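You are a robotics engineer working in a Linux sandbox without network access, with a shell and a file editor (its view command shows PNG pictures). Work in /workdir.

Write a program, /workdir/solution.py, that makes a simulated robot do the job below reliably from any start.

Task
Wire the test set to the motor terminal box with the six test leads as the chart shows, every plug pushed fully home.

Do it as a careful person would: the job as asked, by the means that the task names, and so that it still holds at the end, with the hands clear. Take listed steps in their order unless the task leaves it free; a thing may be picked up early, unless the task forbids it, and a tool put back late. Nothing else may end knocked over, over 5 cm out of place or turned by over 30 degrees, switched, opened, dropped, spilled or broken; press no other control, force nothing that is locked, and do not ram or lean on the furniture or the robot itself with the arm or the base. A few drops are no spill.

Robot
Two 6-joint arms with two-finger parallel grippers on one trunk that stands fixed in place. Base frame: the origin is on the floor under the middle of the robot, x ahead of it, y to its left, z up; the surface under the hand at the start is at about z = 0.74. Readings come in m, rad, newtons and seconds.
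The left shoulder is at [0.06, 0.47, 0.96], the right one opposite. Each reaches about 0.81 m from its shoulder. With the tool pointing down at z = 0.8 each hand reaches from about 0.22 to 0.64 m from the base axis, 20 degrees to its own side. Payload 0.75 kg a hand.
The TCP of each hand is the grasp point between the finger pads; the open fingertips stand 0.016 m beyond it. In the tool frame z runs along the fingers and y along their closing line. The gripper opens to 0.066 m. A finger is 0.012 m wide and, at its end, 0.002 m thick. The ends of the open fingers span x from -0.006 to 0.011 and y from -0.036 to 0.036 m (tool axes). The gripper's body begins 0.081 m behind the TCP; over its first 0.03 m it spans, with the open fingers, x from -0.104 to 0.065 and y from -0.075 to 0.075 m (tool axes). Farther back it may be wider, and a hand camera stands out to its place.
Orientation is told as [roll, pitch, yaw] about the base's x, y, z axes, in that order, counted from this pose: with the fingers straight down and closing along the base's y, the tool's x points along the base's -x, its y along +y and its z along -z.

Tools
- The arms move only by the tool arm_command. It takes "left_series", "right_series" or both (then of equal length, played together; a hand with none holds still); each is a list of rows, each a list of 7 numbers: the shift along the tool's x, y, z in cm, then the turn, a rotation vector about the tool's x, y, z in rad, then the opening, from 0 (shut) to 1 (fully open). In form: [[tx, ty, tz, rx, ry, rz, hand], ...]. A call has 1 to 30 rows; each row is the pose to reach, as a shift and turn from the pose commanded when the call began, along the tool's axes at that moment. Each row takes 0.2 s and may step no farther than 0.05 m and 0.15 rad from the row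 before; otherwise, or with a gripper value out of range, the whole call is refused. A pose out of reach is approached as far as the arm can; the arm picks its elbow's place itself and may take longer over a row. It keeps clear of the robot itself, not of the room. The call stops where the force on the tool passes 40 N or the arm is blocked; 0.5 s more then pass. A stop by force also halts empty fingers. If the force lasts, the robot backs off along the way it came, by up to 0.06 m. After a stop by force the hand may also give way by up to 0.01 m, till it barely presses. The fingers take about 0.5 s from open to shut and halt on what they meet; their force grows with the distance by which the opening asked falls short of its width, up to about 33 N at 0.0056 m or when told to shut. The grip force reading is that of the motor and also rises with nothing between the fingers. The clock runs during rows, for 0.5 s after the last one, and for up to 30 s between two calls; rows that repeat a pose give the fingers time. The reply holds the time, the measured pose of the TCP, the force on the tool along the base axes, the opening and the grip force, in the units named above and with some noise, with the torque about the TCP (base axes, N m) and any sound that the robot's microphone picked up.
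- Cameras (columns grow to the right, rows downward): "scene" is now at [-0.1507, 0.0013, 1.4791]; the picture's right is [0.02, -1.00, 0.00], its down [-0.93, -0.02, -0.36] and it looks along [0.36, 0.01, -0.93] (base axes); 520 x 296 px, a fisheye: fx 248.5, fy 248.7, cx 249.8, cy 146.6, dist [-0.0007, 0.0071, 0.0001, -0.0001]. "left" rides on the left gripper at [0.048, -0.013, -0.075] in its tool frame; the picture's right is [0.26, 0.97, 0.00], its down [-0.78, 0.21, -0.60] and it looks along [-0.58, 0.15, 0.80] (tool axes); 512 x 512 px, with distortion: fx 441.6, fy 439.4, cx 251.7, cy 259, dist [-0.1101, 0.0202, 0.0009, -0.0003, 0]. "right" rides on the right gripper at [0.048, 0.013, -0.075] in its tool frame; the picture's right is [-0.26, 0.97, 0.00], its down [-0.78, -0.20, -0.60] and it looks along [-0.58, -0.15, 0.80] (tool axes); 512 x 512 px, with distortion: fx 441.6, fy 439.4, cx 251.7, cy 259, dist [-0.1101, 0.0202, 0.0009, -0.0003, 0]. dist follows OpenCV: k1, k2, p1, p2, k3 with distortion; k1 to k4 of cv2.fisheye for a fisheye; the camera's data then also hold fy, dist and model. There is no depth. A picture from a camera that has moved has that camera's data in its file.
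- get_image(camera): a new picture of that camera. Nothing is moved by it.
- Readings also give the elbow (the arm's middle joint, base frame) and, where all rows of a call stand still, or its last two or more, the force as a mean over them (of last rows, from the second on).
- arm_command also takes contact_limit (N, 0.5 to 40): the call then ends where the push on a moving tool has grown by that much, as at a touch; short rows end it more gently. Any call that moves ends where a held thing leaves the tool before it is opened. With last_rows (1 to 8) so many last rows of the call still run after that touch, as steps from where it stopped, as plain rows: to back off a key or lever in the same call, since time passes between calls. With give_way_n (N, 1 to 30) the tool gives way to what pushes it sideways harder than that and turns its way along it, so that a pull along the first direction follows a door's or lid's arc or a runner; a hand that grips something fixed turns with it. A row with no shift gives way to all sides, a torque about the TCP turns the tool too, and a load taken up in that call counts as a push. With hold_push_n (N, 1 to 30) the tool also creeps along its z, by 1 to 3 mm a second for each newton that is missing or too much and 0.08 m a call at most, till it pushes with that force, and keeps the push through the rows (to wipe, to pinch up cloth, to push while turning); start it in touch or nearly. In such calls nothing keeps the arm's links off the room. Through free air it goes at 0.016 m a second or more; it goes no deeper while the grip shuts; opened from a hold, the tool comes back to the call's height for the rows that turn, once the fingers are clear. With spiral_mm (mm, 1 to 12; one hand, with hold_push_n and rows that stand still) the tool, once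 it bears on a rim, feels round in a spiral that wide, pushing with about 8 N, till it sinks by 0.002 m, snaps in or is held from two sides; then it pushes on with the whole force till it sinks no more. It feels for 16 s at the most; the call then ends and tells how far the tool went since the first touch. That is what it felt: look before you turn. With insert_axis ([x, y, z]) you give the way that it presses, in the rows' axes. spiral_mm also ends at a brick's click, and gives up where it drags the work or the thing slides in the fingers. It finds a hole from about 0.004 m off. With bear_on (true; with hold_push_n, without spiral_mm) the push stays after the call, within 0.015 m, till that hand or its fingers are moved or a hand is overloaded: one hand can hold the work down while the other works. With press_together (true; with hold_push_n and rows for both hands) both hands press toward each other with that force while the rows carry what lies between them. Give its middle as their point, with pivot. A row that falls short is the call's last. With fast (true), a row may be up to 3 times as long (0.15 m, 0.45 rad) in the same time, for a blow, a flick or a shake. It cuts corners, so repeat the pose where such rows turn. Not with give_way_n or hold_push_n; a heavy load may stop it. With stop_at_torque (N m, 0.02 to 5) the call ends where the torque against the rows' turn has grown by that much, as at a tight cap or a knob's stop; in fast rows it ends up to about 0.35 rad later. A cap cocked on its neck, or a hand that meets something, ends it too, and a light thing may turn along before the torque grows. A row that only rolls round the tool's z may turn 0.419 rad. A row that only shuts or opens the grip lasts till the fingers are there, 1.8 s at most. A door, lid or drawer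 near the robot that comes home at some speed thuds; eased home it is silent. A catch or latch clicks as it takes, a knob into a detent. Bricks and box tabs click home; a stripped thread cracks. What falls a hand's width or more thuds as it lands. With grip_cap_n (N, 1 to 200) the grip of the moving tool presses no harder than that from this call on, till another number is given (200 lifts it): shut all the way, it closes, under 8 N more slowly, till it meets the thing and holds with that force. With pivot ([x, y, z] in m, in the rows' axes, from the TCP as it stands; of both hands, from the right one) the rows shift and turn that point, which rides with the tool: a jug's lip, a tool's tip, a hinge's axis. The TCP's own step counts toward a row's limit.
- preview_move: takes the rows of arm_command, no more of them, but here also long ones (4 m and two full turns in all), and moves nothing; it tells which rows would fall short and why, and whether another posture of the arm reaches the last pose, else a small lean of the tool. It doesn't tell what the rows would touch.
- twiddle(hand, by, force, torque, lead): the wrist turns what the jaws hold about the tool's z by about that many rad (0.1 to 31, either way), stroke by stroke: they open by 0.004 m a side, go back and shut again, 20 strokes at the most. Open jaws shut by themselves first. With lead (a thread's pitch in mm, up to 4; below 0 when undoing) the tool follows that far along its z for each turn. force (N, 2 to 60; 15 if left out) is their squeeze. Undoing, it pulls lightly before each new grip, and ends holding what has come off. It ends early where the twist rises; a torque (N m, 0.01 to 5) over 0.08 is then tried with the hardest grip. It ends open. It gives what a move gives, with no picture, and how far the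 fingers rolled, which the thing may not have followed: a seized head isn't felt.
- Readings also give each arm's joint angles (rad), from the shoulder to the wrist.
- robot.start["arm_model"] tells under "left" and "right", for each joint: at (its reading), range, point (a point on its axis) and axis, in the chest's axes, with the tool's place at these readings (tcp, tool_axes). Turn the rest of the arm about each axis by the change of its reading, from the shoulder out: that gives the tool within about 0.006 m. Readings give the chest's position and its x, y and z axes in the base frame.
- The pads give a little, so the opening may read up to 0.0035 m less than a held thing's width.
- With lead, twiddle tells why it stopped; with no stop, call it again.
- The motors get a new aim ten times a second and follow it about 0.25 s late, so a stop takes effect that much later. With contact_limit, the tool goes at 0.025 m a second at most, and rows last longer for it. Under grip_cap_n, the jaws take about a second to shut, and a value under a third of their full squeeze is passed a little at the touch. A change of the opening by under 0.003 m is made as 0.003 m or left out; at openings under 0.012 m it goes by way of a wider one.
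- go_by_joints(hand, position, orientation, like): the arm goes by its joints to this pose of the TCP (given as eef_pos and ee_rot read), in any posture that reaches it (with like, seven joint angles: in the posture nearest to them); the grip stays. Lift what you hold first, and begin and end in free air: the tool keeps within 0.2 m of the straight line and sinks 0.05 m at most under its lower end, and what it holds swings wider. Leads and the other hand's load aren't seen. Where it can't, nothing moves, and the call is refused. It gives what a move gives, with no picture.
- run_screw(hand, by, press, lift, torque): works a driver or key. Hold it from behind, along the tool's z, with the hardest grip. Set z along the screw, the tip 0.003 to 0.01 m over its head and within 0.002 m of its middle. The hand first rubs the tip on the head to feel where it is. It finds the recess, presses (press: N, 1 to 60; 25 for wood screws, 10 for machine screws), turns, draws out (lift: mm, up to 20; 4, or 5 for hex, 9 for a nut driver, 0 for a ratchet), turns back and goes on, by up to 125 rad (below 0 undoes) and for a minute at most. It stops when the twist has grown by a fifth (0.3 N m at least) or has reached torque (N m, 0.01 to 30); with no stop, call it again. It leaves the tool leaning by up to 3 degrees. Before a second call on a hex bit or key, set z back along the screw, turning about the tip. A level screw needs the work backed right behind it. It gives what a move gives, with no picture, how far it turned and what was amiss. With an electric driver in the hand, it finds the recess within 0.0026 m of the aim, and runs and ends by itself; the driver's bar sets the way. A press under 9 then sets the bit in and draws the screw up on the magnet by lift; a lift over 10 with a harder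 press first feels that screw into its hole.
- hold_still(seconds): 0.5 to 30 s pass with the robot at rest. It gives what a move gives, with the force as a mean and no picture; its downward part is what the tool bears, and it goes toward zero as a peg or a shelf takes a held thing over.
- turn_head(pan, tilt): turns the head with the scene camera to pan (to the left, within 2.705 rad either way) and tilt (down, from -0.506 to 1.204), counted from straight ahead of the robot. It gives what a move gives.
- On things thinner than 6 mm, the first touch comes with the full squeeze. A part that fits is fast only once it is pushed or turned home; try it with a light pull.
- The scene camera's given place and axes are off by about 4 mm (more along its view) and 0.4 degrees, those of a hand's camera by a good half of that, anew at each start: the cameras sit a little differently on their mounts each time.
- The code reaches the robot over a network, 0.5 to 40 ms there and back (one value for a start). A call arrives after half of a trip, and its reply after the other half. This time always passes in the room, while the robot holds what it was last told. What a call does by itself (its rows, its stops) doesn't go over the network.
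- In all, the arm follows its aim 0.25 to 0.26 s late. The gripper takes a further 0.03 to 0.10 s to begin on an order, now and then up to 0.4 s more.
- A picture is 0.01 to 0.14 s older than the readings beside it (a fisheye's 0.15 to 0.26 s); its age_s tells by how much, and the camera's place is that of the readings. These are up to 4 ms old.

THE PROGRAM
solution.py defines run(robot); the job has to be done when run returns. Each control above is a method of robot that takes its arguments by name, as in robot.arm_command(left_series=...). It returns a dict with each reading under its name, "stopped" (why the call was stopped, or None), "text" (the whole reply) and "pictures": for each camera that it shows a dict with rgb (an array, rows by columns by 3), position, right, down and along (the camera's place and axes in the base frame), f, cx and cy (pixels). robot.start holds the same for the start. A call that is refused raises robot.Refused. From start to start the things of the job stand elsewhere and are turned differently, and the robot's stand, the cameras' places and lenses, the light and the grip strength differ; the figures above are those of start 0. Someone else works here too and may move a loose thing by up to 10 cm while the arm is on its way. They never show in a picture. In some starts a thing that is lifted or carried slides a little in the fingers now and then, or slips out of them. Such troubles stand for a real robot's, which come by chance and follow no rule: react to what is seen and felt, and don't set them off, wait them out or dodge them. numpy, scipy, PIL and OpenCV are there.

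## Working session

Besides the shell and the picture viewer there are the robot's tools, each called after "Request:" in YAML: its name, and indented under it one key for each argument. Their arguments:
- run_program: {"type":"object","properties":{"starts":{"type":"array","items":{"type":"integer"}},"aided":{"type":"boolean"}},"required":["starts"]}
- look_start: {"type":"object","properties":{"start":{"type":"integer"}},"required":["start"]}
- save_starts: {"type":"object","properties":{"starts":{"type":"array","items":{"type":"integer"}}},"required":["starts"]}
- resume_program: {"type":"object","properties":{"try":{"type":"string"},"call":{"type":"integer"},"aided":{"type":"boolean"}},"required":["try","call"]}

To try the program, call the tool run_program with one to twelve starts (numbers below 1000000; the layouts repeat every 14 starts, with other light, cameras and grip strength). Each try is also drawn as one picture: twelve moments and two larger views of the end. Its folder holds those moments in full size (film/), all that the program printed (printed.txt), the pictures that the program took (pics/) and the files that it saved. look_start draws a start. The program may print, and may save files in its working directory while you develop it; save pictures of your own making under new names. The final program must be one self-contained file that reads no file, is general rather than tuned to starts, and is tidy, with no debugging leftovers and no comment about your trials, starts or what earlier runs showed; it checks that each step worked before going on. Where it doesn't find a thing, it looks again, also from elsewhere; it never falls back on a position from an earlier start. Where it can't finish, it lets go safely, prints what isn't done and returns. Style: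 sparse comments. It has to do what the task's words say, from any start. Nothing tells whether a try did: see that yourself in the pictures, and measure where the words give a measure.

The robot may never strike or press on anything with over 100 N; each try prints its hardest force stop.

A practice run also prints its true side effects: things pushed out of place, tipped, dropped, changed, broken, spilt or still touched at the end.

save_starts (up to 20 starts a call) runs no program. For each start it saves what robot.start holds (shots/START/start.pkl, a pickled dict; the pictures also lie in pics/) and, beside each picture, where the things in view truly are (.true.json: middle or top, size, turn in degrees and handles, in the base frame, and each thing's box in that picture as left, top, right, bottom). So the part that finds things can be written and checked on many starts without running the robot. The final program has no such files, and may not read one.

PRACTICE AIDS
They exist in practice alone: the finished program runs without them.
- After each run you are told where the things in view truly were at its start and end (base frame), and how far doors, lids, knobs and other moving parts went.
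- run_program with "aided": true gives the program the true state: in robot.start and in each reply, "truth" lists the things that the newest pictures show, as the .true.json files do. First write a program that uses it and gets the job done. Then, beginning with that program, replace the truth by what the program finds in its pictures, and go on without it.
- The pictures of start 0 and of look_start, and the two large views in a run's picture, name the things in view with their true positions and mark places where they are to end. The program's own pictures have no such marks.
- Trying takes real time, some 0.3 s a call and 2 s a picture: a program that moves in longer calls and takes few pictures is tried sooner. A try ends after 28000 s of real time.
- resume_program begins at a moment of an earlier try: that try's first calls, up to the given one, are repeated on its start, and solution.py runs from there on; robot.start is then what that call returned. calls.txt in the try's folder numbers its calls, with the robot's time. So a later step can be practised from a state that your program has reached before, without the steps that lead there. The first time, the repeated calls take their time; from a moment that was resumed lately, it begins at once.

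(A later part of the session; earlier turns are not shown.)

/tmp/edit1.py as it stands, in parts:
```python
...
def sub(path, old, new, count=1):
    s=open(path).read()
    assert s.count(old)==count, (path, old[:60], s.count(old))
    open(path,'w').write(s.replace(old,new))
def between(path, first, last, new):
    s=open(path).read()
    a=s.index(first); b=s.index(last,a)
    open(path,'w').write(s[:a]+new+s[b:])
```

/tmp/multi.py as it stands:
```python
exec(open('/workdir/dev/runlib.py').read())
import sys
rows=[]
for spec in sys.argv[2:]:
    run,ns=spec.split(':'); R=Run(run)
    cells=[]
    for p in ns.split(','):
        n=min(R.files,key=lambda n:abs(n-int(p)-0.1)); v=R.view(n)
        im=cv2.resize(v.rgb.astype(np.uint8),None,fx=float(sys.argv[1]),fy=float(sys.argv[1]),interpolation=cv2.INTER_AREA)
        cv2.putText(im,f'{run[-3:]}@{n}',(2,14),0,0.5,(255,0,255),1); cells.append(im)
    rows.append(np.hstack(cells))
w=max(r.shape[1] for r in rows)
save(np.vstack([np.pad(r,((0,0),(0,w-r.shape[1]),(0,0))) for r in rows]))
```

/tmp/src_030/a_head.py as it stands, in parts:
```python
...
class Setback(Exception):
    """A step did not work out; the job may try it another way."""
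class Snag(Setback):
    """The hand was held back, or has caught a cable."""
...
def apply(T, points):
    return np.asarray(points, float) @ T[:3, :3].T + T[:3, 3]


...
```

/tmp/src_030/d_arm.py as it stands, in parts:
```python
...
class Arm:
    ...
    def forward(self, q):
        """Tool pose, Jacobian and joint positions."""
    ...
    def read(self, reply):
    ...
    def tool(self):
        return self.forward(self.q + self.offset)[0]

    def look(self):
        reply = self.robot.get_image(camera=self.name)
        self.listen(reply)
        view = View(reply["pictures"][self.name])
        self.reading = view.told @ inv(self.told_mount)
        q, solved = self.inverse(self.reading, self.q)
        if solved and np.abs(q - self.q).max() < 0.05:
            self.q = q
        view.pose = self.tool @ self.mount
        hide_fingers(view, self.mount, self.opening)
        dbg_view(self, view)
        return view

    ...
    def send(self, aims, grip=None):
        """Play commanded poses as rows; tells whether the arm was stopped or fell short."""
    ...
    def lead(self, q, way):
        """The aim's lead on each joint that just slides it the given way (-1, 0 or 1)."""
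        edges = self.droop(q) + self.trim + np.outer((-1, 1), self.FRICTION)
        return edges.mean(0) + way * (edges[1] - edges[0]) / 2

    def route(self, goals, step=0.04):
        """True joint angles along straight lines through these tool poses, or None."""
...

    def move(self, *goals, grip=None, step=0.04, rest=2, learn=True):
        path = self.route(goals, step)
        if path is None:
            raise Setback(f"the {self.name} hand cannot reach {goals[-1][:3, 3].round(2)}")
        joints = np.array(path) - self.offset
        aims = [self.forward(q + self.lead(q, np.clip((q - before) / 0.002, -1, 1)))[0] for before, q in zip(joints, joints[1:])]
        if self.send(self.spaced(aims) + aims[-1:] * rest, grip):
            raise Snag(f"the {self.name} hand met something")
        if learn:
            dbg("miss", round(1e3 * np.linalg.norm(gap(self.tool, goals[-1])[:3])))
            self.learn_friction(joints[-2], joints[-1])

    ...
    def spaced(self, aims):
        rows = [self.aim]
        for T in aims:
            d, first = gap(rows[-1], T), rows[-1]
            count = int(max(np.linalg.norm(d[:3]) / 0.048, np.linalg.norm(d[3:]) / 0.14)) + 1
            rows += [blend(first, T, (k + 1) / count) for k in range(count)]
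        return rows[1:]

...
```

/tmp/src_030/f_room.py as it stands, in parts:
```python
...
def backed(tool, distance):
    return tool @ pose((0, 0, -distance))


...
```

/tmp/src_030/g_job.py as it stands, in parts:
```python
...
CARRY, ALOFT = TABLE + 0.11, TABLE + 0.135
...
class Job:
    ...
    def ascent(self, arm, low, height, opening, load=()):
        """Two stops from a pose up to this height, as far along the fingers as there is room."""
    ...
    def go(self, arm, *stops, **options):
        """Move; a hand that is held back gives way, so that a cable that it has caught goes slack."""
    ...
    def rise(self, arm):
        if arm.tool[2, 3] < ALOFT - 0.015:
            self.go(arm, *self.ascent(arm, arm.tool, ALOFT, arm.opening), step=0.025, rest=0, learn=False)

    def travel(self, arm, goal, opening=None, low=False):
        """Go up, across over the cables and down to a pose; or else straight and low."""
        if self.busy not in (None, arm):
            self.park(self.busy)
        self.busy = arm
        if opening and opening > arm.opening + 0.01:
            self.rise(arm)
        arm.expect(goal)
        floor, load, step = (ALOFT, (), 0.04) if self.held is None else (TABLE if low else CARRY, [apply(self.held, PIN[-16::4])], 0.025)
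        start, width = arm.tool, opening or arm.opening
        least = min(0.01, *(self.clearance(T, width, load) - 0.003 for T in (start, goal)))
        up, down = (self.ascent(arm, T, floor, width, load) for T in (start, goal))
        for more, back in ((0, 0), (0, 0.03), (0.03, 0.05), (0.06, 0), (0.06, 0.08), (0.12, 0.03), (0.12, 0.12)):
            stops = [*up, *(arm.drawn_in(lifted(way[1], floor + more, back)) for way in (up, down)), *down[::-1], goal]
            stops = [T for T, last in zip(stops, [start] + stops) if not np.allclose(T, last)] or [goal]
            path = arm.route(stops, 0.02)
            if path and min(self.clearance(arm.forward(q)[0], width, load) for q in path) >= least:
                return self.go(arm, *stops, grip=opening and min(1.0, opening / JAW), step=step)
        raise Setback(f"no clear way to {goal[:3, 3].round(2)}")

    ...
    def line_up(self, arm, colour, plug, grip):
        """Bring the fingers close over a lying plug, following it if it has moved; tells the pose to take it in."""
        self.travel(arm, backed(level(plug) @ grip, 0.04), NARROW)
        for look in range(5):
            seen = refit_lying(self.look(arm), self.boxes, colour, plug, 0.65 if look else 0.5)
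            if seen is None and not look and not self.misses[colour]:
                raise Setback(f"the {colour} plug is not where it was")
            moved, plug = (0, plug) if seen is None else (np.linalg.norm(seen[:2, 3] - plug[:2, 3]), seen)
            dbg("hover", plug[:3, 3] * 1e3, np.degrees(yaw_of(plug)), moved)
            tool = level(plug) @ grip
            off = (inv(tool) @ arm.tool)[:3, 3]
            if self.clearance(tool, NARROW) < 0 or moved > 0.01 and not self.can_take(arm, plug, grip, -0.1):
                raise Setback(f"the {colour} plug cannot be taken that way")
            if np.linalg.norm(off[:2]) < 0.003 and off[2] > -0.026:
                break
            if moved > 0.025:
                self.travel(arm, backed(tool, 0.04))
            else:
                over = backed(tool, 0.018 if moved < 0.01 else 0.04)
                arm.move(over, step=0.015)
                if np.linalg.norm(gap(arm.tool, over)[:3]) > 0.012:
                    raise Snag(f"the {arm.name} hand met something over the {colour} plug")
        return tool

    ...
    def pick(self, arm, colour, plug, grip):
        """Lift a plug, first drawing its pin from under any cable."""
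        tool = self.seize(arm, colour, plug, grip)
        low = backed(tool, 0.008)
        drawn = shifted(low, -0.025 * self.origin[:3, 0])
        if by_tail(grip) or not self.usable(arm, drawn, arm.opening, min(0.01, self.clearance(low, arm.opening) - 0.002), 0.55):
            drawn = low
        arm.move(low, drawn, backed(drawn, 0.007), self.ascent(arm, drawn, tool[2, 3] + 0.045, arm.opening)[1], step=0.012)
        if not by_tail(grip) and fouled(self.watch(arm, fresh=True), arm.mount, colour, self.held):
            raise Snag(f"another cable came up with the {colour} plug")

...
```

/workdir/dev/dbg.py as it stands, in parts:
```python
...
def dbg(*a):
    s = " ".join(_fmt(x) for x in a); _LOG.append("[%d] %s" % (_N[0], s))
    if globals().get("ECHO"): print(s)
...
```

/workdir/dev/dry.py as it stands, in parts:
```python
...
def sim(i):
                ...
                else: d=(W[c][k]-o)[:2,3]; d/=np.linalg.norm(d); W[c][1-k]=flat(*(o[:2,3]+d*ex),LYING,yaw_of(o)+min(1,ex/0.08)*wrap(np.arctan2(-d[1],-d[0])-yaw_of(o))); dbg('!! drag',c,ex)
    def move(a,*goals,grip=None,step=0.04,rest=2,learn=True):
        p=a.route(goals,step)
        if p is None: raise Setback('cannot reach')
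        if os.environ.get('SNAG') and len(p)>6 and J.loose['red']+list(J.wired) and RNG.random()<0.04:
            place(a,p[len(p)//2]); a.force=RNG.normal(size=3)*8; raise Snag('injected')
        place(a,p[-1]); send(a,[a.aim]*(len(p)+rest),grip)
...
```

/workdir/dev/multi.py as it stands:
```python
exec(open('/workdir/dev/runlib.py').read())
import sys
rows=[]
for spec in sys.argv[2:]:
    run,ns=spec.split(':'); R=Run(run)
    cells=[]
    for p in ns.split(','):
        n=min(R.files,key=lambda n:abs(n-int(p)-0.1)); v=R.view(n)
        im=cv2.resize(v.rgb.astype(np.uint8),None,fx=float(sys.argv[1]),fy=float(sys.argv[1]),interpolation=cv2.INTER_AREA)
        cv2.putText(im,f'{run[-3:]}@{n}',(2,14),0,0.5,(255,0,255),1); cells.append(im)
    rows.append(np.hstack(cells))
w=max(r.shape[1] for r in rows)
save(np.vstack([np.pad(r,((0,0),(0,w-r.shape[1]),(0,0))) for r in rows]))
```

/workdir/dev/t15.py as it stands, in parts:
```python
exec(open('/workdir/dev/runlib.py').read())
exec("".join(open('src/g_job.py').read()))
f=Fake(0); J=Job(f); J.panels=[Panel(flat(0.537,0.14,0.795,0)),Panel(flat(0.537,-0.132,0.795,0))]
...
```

View /workdir/dev/v.png

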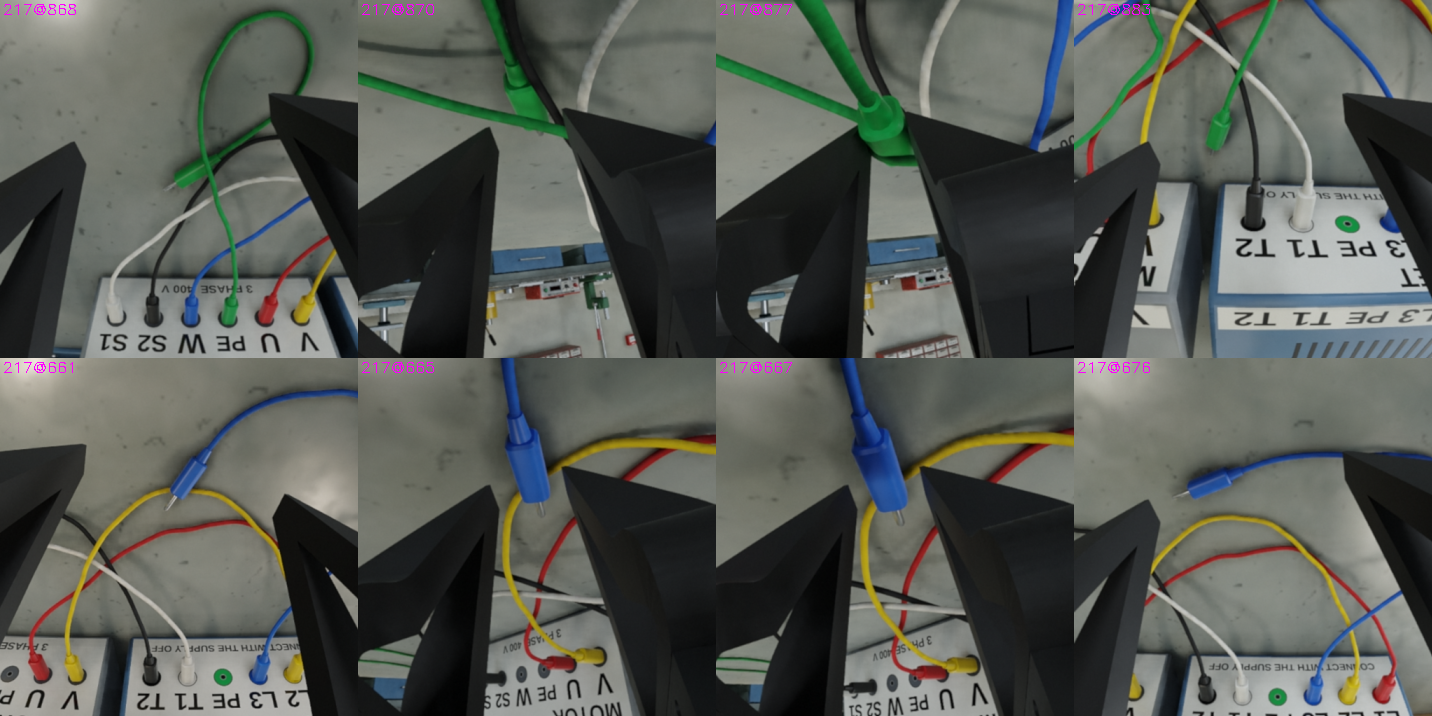

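```bash
cd /workdir && for f in runs/030_*/log.txt; do python - $f <<'E'
import sys,re
L=open(sys.argv[1]).read().splitlines()
for i,l in enumerate(L):
    m=re.match(r'\[(\d+)\] miss (\d+)',l)
    if m and int(m[2])>=8:
        prev=next((x for x in L[i::-1] if '==' in x or '!!' in x),''); nxt=next((x for x in L[i:] if '==' in x or '!!' in x),'')
        print(sys.argv[1][14:17],m[1],'miss',m[2],re.search(r'op \S+',L[i-1])[0],'|',prev[:42],'|',nxt[:50])
E
done; awk -F'[][]' '$2>=660 && $2<=677' runs/030_start217/log.txt | grep -v "creep\|cand\|track" | cut -c1-230
```

```text
203 263 miss 9 op 0.066 | [256] == seated black (1, 4) True 0.01611 | [264] == check red (0, 0) [17.2]
203 513 miss 8 op 0.0118 | [502] == direct yellow left [0.3313 0.0151 | [539] == seated yellow (0, 1) True 0.01739
203 676 miss 8 op 0.0119 | [665] == direct blue right [ 0.3331 -0.032 | [704] == seated blue (1, 3) True 0.0171
203 907 miss 12 op 0.0659 | [906] == check green (0, 3) [17.5] | [912] == check white (0, 4) [15.5 17.  16.5]
204 73 miss 8 op 0.0119 | [62] == direct red left [0.475 0.047] 0 (0 | [101] == seated red (0, 0) True 0.01752
204 153 miss 8 op 0.0656 | [146] == seated red (1, 1) True 0.01747 | [154] == check red (0, 0) [17.2]
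204 245 miss 9 op 0.0659 | [238] == seated white (1, 5) True 0.01729 | [246] == check red (0, 0) [17.2]
204 341 miss 9 op 0.0659 | [334] == seated black (1, 4) True 0.0172 | [342] == check red (0, 0) [17.2]
204 423 miss 11 op 0.0119 | [412] == direct yellow left [ 0.3498 -0.00 | [451] == seated yellow (0, 1) True 0.01692
204 456 miss 10 op 0.0659 | [451] == seated yellow (0, 1) True 0.01692 | [457] == check red (0, 0) [17.1]
204 532 miss 8 op 0.0659 | [527] == seated blue (0, 2) True 0.01677 | [533] == lay blue left [0.4347 0.039 ] -7 to [ 0.3
204 596 miss 10 op 0.0659 | [589] == seated blue (1, 3) True 0.01749 | [597] == check red (0, 0) [17.1]
204 715 miss 12 op 0.0659 | [714] == check green (0, 3) [17.] | [716] == check white (0, 4) [16.7]
204 723 miss 8 op 0.0659 | [722] == check yellow (1, 0) [17.1] | [724] == check red (1, 1) [17.1]
209 240 miss 23 op 0.0119 | [231] == lay yellow left [0.3687 0.0249] 1 | [254] == direct yellow right [ 0.408 -0.118] -14 (
209 341 miss 10 op 0.066 | [332] == seated yellow (0, 1) True 0.01743 | [344] == check yellow (1, 0) [15.8 16.  15.5]
209 454 miss 9 op 0.066 | [449] == check red (0, 0) [17.2] | [457] == check yellow (1, 0) [15.7 15.8 16.1]
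209 770 miss 10 op 0.066 | [765] == check red (0, 0) [17.2] | [773] == check yellow (1, 0) [15.8 15.9 16.1]
209 886 miss 9 op 0.0241 | [883] == direct blue right [ 0.332  -0.019 | [922] == seated blue (1, 3) True 0.01817
217 125 miss 10 op 0.012 | [114] == direct red right [ 0.496 -0.013]  | [163] == seated red (1, 1) False 0.01615
217 300 miss 9 op 0.0658 | [293] == seated black (1, 4) True 0.01672 | [301] == check red (0, 0) [16.4]
217 440 miss 9 op 0.0655 | [433] == seated white (1, 5) True 0.01778 | [441] == check red (0, 0) [16.4]
217 722 miss 12 op 0.0655 | [715] == seated blue (1, 3) True 0.01741 | [723] == check red (0, 0) [16.4]
217 876 miss 12 op 0.0137 | [868] == direct green right [ 0.3905 -0.20 | [878] !! setback the right hand met something
217 879 miss 13 op 0.0139 | [878] !! setback the right hand met someth | [883] == direct green left [ 0.485  -0.0365] -16 (
217 882 miss 14 op 0.066 | [878] !! setback the right hand met someth | [883] == direct green left [ 0.485  -0.0365] -16 (
217 886 miss 8 op 0.0245 | [883] == direct green left [ 0.485  -0.036 | [887] !! setback the green plug cannot be taken th
217 898 miss 11 op 0.012 | [890] == direct green left [ 0.479  -0.034 | [926] == seated green (0, 3) True 0.01705
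217 943 miss 17 op 0.066 | [940] == check black (0, 5) [17.2] | [944] == check yellow (1, 0) [16.7]
217 945 miss 10 op 0.066 | [944] == check yellow (1, 0) [16.7] | [950] == check red (1, 1) [15.8 16.1 16. ]
217 947 miss 8 op 0.066 | [944] == check yellow (1, 0) [16.7] | [950] == check red (1, 1) [15.8 16.1 16. ]
217 949 miss 9 op 0.066 | [944] == check yellow (1, 0) [16.7] | [950] == check red (1, 1) [15.8 16.1 16. ]
222 838 miss 8 op 0.0124 | [827] == direct green left [ 0.3268 -0.01  | [868] == seated green (0, 3) True 0.0176
222 942 miss 11 op 0.066 | [941] == check white (0, 4) [16.7] | [943] == check black (0, 5) [17.1]
223 150 miss 8 op 0.0119 | [142] == direct black right [ 0.412 -0.002 | [178] == seated black (1, 4) True 0.0173
223 653 miss 8 op 0.0119 | [642] == direct white right [0.3289 0.022  | [658] !! setback the white plug sits askew in the 
237 987 miss 10 op 0.0656 | [986] == check black (1, 4) [17.2] | [988] == check white (1, 5) [16.8]
246 444 miss 8 op 0.0119 | [433] == direct yellow left [ 0.351 -0.008 | [472] == seated yellow (0, 1) True 0.01545
251 665 miss 8 op 0.0238 | [660] == direct white right [0.335  0.0195 | [697] == seated white (1, 5) True 0.01544
251 883 miss 8 op 0.0659 | [882] == check yellow (1, 0) [16.8] | [884] == check red (1, 1) [17.4]
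258 641 miss 9 op 0.012 | [630] == direct green left [ 0.3316 -0.009 | [673] == seated green (0, 3) True 0.01722
258 827 miss 10 op 0.066 | [826] == check white (0, 4) [16.3] | [828] == check black (0, 5) [16.7]
258 835 miss 8 op 0.0656 | [834] == check red (1, 1) [17.3] | [836] == check green (1, 2) [17.4]
55/ 219 miss 24 op 0.0119 | [209] == lay yellow left [0.3688 0.0161] 8 | [233] == direct yellow right [ 0.4068 -0.1179] -14
55/ 637 miss 8 op 0.0238 | [632] == direct white right [0.3328 0.0177 | [671] == seated white (1, 5) True 0.01617
65/ 5 miss 8 op 0.066 |  | [24] == chart {'red': [(0, 0), (1, 1)], 'yellow': 
65/ 22 miss 8 op 0.066 |  | [24] == chart {'red': [(0, 0), (1, 1)], 'yellow': 
65/ 142 miss 9 op 0.0118 | [131] == direct red left [ 0.506 -0.016] - | [170] == seated red (0, 0) True 0.01753
[660]   mv left [274.4  20.8 890.1] q [1.12, 0.57, 1.3, 0.04, 1.27, 0.82] lag [ 4.4 -4.3  8.2] F [-4.7  8.7 -0.4] op 0.0655  stops so far: 1
[660] miss 2
[661] plugs blue [([330.0, 29.0], -31, 0.92)]
[661] == direct blue right [0.3302 0.0289] -31 (1, 3)
[662]   mv left [277.7 320.8 983.4] q [0.79, -0.45, 2.3, -0.26, 1.07, 0.86] lag [5.5 0.7 2.4] F [ 2.3 -3.2  1. ] op 0.0655  stops so far: 1
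[662] miss 4
[663]   mv left [ 249.3  399.3 1051.4] q [0.54, -0.74, 2.25, -0.15, 1.35, 0.52] lag [5.  0.5 7.5] F [-0.8 -0.8 -3.9] op 0.0655  stops so far: 1
[663] miss 2
[664]   mv right [311.7  39.7 790.8] q [1.25, 1.07, 0.77, -0.42, 1.44, 1.88] lag [ 5.5  0.9 10.1] F [-0.1 -0.5  2. ] op 0.024  stops so far: 1
[664] miss 4
[665] refit [1.  0.9 1. ] [1. 1. 1.] 0.9728
[665] hover [332.1  26.1 749.3] -34.02 0.003354
[666]   mv right [323.8  34.3 777.9] q [1.23, 1.09, 0.76, -0.42, 1.43, 1.92] lag [ 5.4  2.9 11.6] F [ -3.8 -10.4   2.2] op 0.024  stops so far: 1
[666] miss 2
[667] refit [1.  0.9 0.9] [1. 1. 1.] 0.9552
[667] hover [332.2  26.4 749.6] -34.12 0.0002728
[668]   mv right [329.1  28.7 759.8] q [1.22, 1.11, 0.79, -0.42, 1.38, 1.93] lag [5.5 1.3 8.4] F [0.4 2.  2.6] op 0.024  stops so far: 1
[668] landed [-0.4  0.5 -1.3]
[669]   mv right [329.7  28.5 758.4] q [1.22, 1.12, 0.78, -0.43, 1.39, 1.94] lag [4.7 5.3 9.6] F [ -5.  -12.5   4.6] op 0.0238  stops so far: 1
[669] landed [ 0.2  0.2 -2.7]
[670]   mv right [329.7  28.3 758.5] q [1.22, 1.11, 0.78, -0.43, 1.39, 1.94] lag [ 4.1  5.5 14.5] F [-3.2 -8.2  1.6] op 0.024  stops so far: 1
[671]   mv right [329.7  28.5 758.4] q [1.22, 1.12, 0.78, -0.43, 1.39, 1.94] lag [ 4.1  5.3 14.6] F [-0.2  1.4  0.8] op 0.0122  stops so far: 1
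[672]   mv right [312.3  36.3 798. ] q [1.26, 1.08, 0.72, -0.42, 1.5, 1.93] lag [ 2.7 10.2 28.4] F [ 0.6  0.9 -3.9] op 0 stopped in row 8 (right hand): the held thing left the tool; the commanded pose is now the measured one stops
[672] !! setback the right hand met something
[673]   mv right [312.3  36.2 798. ] q [1.26, 1.08, 0.72, -0.41, 1.51, 1.93] lag [ 1.7  5.4 15.8] F [-1.5 -4.8  0.3] op 0.024  stops so far: 1
[674]   mv right [292.6  25.8 867.7] q [1.28, 0.92, 0.8, -0.41, 1.61, 1.92] lag [-0.9  4.7 23.5] F [ 5.5 14.2 -0.6] op 0.024  stops so far: 1
[675]   mv right [258.1  37.7 879.1] q [1.2, 0.77, 0.97, -0.01, 1.42, 0.95] lag [ 2.9  2.8 22.9] F [ 4.8 13.9 -0.5] op 0.066  stops so far: 1
[675] miss 7
[676] plugs blue [([311.0, 6.0], -67, 0.93)]
[676] == direct blue right [0.311  0.0063] -67 (1, 3)
[677]   mv right [307.3  20.6 797.6] q [1.19, 1.12, 0.62, -0.24, 1.65, 2.37] lag [ 5.4  4.7 11.1] F [ -5.6 -13.9   1.4] op 0.024  stops so far: 1
[677] miss 2
```

```bash
cd /workdir && awk -F'[][]' '$2>=231 && $2<=246' runs/030_start209/log.txt | grep -v "creep\|cand\|track" | cut -c1-200;  awk -F'[][]' '$2>=940 && $2<=945' runs/030_start217/log.txt | grep -v "creep\|cand\|track" | cut -c1-200; python dev/multi.py 0.7 030_start209:229,233,239,241 030_start237:376,378,390,392 030_start237:490,501,515,530
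```

```text
[231] == lay yellow left [0.3687 0.0249] 15 to [0.35   0.1103] 20 0.1002
[232]   mv left [354.8  23.1 795.8] q [1.09, 0.78, 1.3, -0.34, 1.02, 1.63] lag [ 5.3 -4.8  9.5] F [-3.7  6.4  1.8] op 0.0241 
[232] miss 4
[233] refit [0.9 1.  1. ] [1. 1. 1.] 0.9456
[233] hover [368.1  23.6 745.3] 12.07 0.001486
[234]   mv left [360.   21.1 774.5] q [1.08, 0.81, 1.32, -0.35, 0.95, 1.59] lag [ 4.1 -0.3  6.2] F [-0.1 -1.1  2.3] op 0.0241 
[234] miss 2
[235] refit [0.9 0.9 1. ] [1. 1. 1.] 0.9288
[235] hover [367.2  22.9 746.5] 12.06 0.001135
[236]   mv left [364.8  20.9 758.4] q [1.07, 0.85, 1.31, -0.36, 0.92, 1.6] lag [ 7.1 -4.4  8.8] F [-6.   9.2  4.4] op 0.0245 
[236] landed [ 0.5 -1.3  0.4]
[237]   mv left [365.2  20.5 758.2] q [1.07, 0.86, 1.31, -0.36, 0.92, 1.61] lag [ 1.4 -0.6  1.1] F [-0.9 -0.1  9.2] op 0.0248 
[237] landed [ 0.9 -1.8  0.2]
[238]   mv left [365.   20.6 758.5] q [1.08, 0.86, 1.3, -0.36, 0.92, 1.61] lag [ 4.4 -5.9 13. ] F [-1.7  2.3  1.8] op 0.0241 
[239]   mv left [364.9  20.4 758.5] q [1.08, 0.86, 1.31, -0.36, 0.92, 1.61] lag [ 4.5 -5.8 13. ] F [-1.3  2.2  0.5] op 0.0119 
[240]   mv left [342.8  22.4 801.8] q [1.12, 0.74, 1.36, -0.36, 0.99, 1.65] lag [-20.5 -14.6  16.2] F [10.9 -8.2 -3.8] op 0.0119 
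[240] miss 23
[241] held [-0.5 -0.1 -0.2  1.3  4.  -7.6] [0.8 1.  1. ] [0.7 1.  1. ] [0.88, 0.87, 0.87, 0.88, 0.88, 0.88]
[241] fouled 0
[242]   mv left [347.9 110.  784. ] q [1.02, 0.6, 1.71, -0.43, 0.82, 1.79] lag [ 5.9 -5.6  7.2] F [-3.6  5.5  2.3] op 0.0119 
[242] miss 1
[244]   mv left [348.4 109.6 758.4] q [1.02, 0.66, 1.71, -0.45, 0.77, 1.83] lag [ 2.3 -6.6  5.4] F [-2.6  5.   4.9] op 0.0119 
[245]   mv left [348.7 108.4 758.5] q [1.02, 0.66, 1.71, -0.45, 0.76, 1.82] lag [ 1.9 -5.3  5.3] F [-2.1  4.4  3.9] op 0.0238 
[246]   mv left [340.3 106.6 766.6] q [1.04, 0.64, 1.72, -0.44, 0.79, 1.82] lag [ 2.1 -5.  14.7] F [ 4.  -6.2 -4.6] op 0.0238 
[940] seat [ 0.2  0.  -0.  20.1  4.3 -0.8] [0.9213 0.     0.7619] [1. 0. 1.]
[940] == check black (0, 5) [17.2]
[941]   mv left [277.8 318.  982.8] q [0.8, -0.44, 2.3, -0.25, 1.05, 0.87] lag [5.3 3.1 6.2] F [ 2.6 -4.1  1.1] op 0.0655  stops so far: 2, the hardest at 75 N
[941] miss 4
[942]   mv left [ 248.4  400.  1051. ] q [0.53, -0.75, 2.26, -0.15, 1.34, 0.51] lag [5.2 1.4 9.9] F [-0.9 -0.8 -3.3] op 0.0655  stops so far: 2, the hardest at 75 N
[942] miss 2
[943]   mv right [459.2 -72.  891.4] q [0.79, 0.85, 0.8, -0.02, 1.51, 0.5] lag [ 6.5 -3.1  6.2] F [-8.4 -8.6 -1. ] op 0.066  stops so far: 2, the hardest at 75 N
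[943] miss 17
[944] seat [ -0.3   0.2  -0.  -78.3   0.  -16.1] [1. 0. 1.] [1. 0. 1.]
[944] == check yellow (1, 0) [16.7]
[945]   mv right [ 468.1 -112.6  883.4] q [0.72, 0.75, 1.0, -0.01, 1.4, 0.44] lag [ 3.7 -4.2 17.3] F [10.1  9.3 -0.7] op 0.066  stops so far: 2, the hardest at 75 N
[945] miss 10
```

View /workdir/dev/v.png

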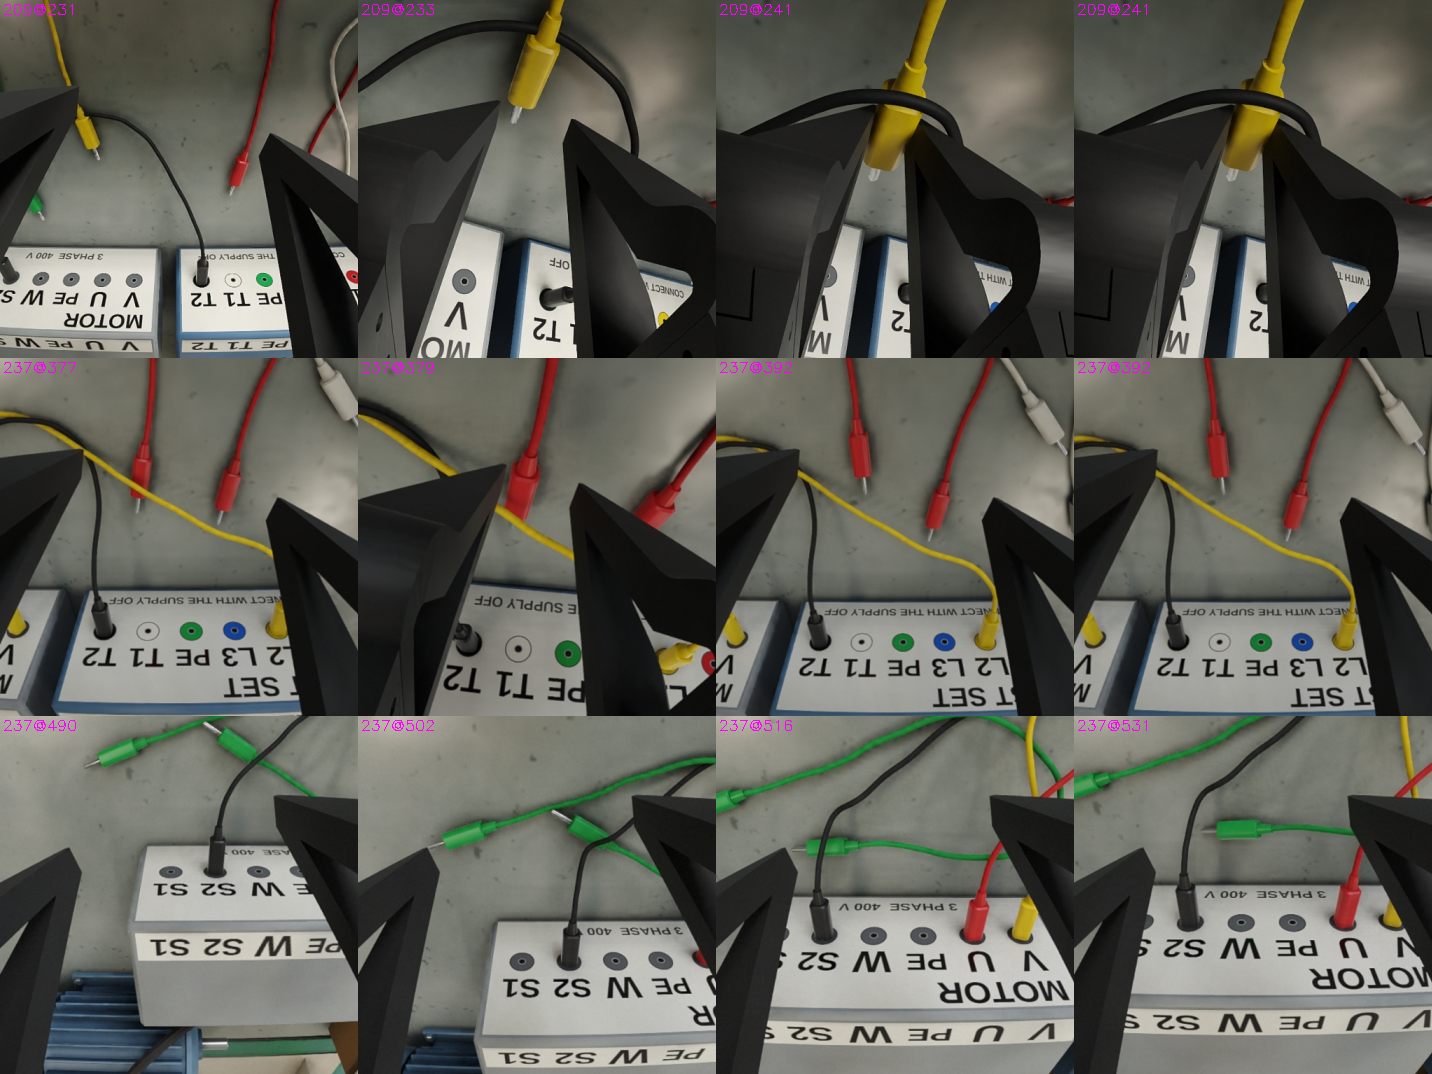

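```bash
cd /workdir && cat > /tmp/e31.py <<'E'
exec(open('/tmp/edit1.py').read())
G='src/g_job.py'; A='src/d_arm.py'
between(A,"    def move(self, *goals","        if learn:\n            dbg(\"miss\"",'''    def move(self, *goals, grip=None, step=0.04, rest=2, learn=True, wary=False):
        """A wary move goes in short strides and ends as soon as the hand falls behind, before the arm is much strained."""
        path = self.route(goals, min(step, 0.015) if wary else step)
        if path is None:
            raise Setback(f"the {self.name} hand cannot reach {goals[-1][:3, 3].round(2)}")
        joints = np.array(path) - self.offset
        aims = [self.forward(q + self.lead(q, np.clip((q - before) / 0.002, -1, 1)))[0] for before, q in zip(joints, joints[1:])]
        ends = [*range(0, len(aims), 2 if wary else len(aims)), len(aims)]
        for first, last in zip(ends, ends[1:]):
            stopped = self.send(self.spaced(aims[first:last]) + aims[-1:] * rest * (last == len(aims)), grip)
            dbg("stride", wary, round(1e3 * self.distance_from(self.forward(path[last])[0])))
            if stopped or wary and self.distance_from(self.forward(path[last])[0]) > 0.028:
                raise Snag(f"the {self.name} hand met something")
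''')
sub(A,'''            dbg("miss", round(1e3 * np.linalg.norm(gap(self.tool, goals[-1])[:3])))\n''','')
sub(A,'''    def look(self):
        reply = self.robot.get_image''','''    def distance_from(self, tool):
        return np.linalg.norm(self.tool[:3, 3] - tool[:3, 3])

    def look(self):
        reply = self.robot.get_image''')
sub(G,"if np.linalg.norm(gap(arm.tool, over)[:3]) > 0.012:","if arm.distance_from(over) > 0.012:")
sub(G,"step=0.025, rest=0, learn=False)\n\n    def travel","rest=0, learn=False, wary=True)\n\n    def travel")
sub(G,"floor, load, step = (ALOFT, (), 0.04) if self.held is None else (TABLE if low else CARRY, [apply(self.held, PIN[-16::4])], 0.025)",
      "floor, load = (ALOFT, ()) if self.held is None else (TABLE if low else CARRY, [apply(self.held, PIN[-16::4])])")
sub(G,"grip=opening and min(1.0, opening / JAW), step=step)","grip=opening and min(1.0, opening / JAW), wary=self.held is not None)")
sub(G,"        arm.move(low, drawn, backed(drawn, 0.007), self.ascent(arm, drawn, tool[2, 3] + 0.045, arm.opening)[1], step=0.012)",
      "        self.go(arm, low, drawn, backed(drawn, 0.007), self.ascent(arm, drawn, tool[2, 3] + 0.045, arm.opening)[1], step=0.012, wary=True)")
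sub('dev/dry.py',"step=0.04,rest=2,learn=True):","step=0.04,rest=2,learn=True,wary=False):")
E
python /tmp/e31.py && python dev/build.py dev && python dev/dry.py 3 5 | cut -c1-200; grep -n "def go" -A10 src/g_job.py
```

```text
2008 lines
3 mid -0.05 sim 886s cpu 14s: bla RED red RED yel BLA BLA whi WHI WHI yel YEL YEL blu blu BLU BLU gre gre GRE GRE <== home 12>
5 mid 0.00 sim 800s cpu 10s: RED RED yel BLA BLA yel whi WHI WHI yel YEL YEL blu BLU BLU gre GRE GRE <== home 12>
63:    def go(self, arm, *stops, **options):
64-        """Move; a hand that is held back gives way, so that a cable that it has caught goes slack."""
65-        try:
66-            arm.move(*stops, **options)
67-        except Snag:
68-            eased = (shifted(arm.tool, arm.force * distance / (np.linalg.norm(arm.force) + 1)) for distance in (0.05, 0.03, 0.015))
69-            for T in itertools.islice((T for T in eased if T[2, 3] > TABLE + 0.03 and self.usable(arm, T, arm.opening, elbow=0.4)), 1):
70-                arm.move(T, step=0.015, learn=False)
71-            raise
72-
73-    def rise(self, arm):
```

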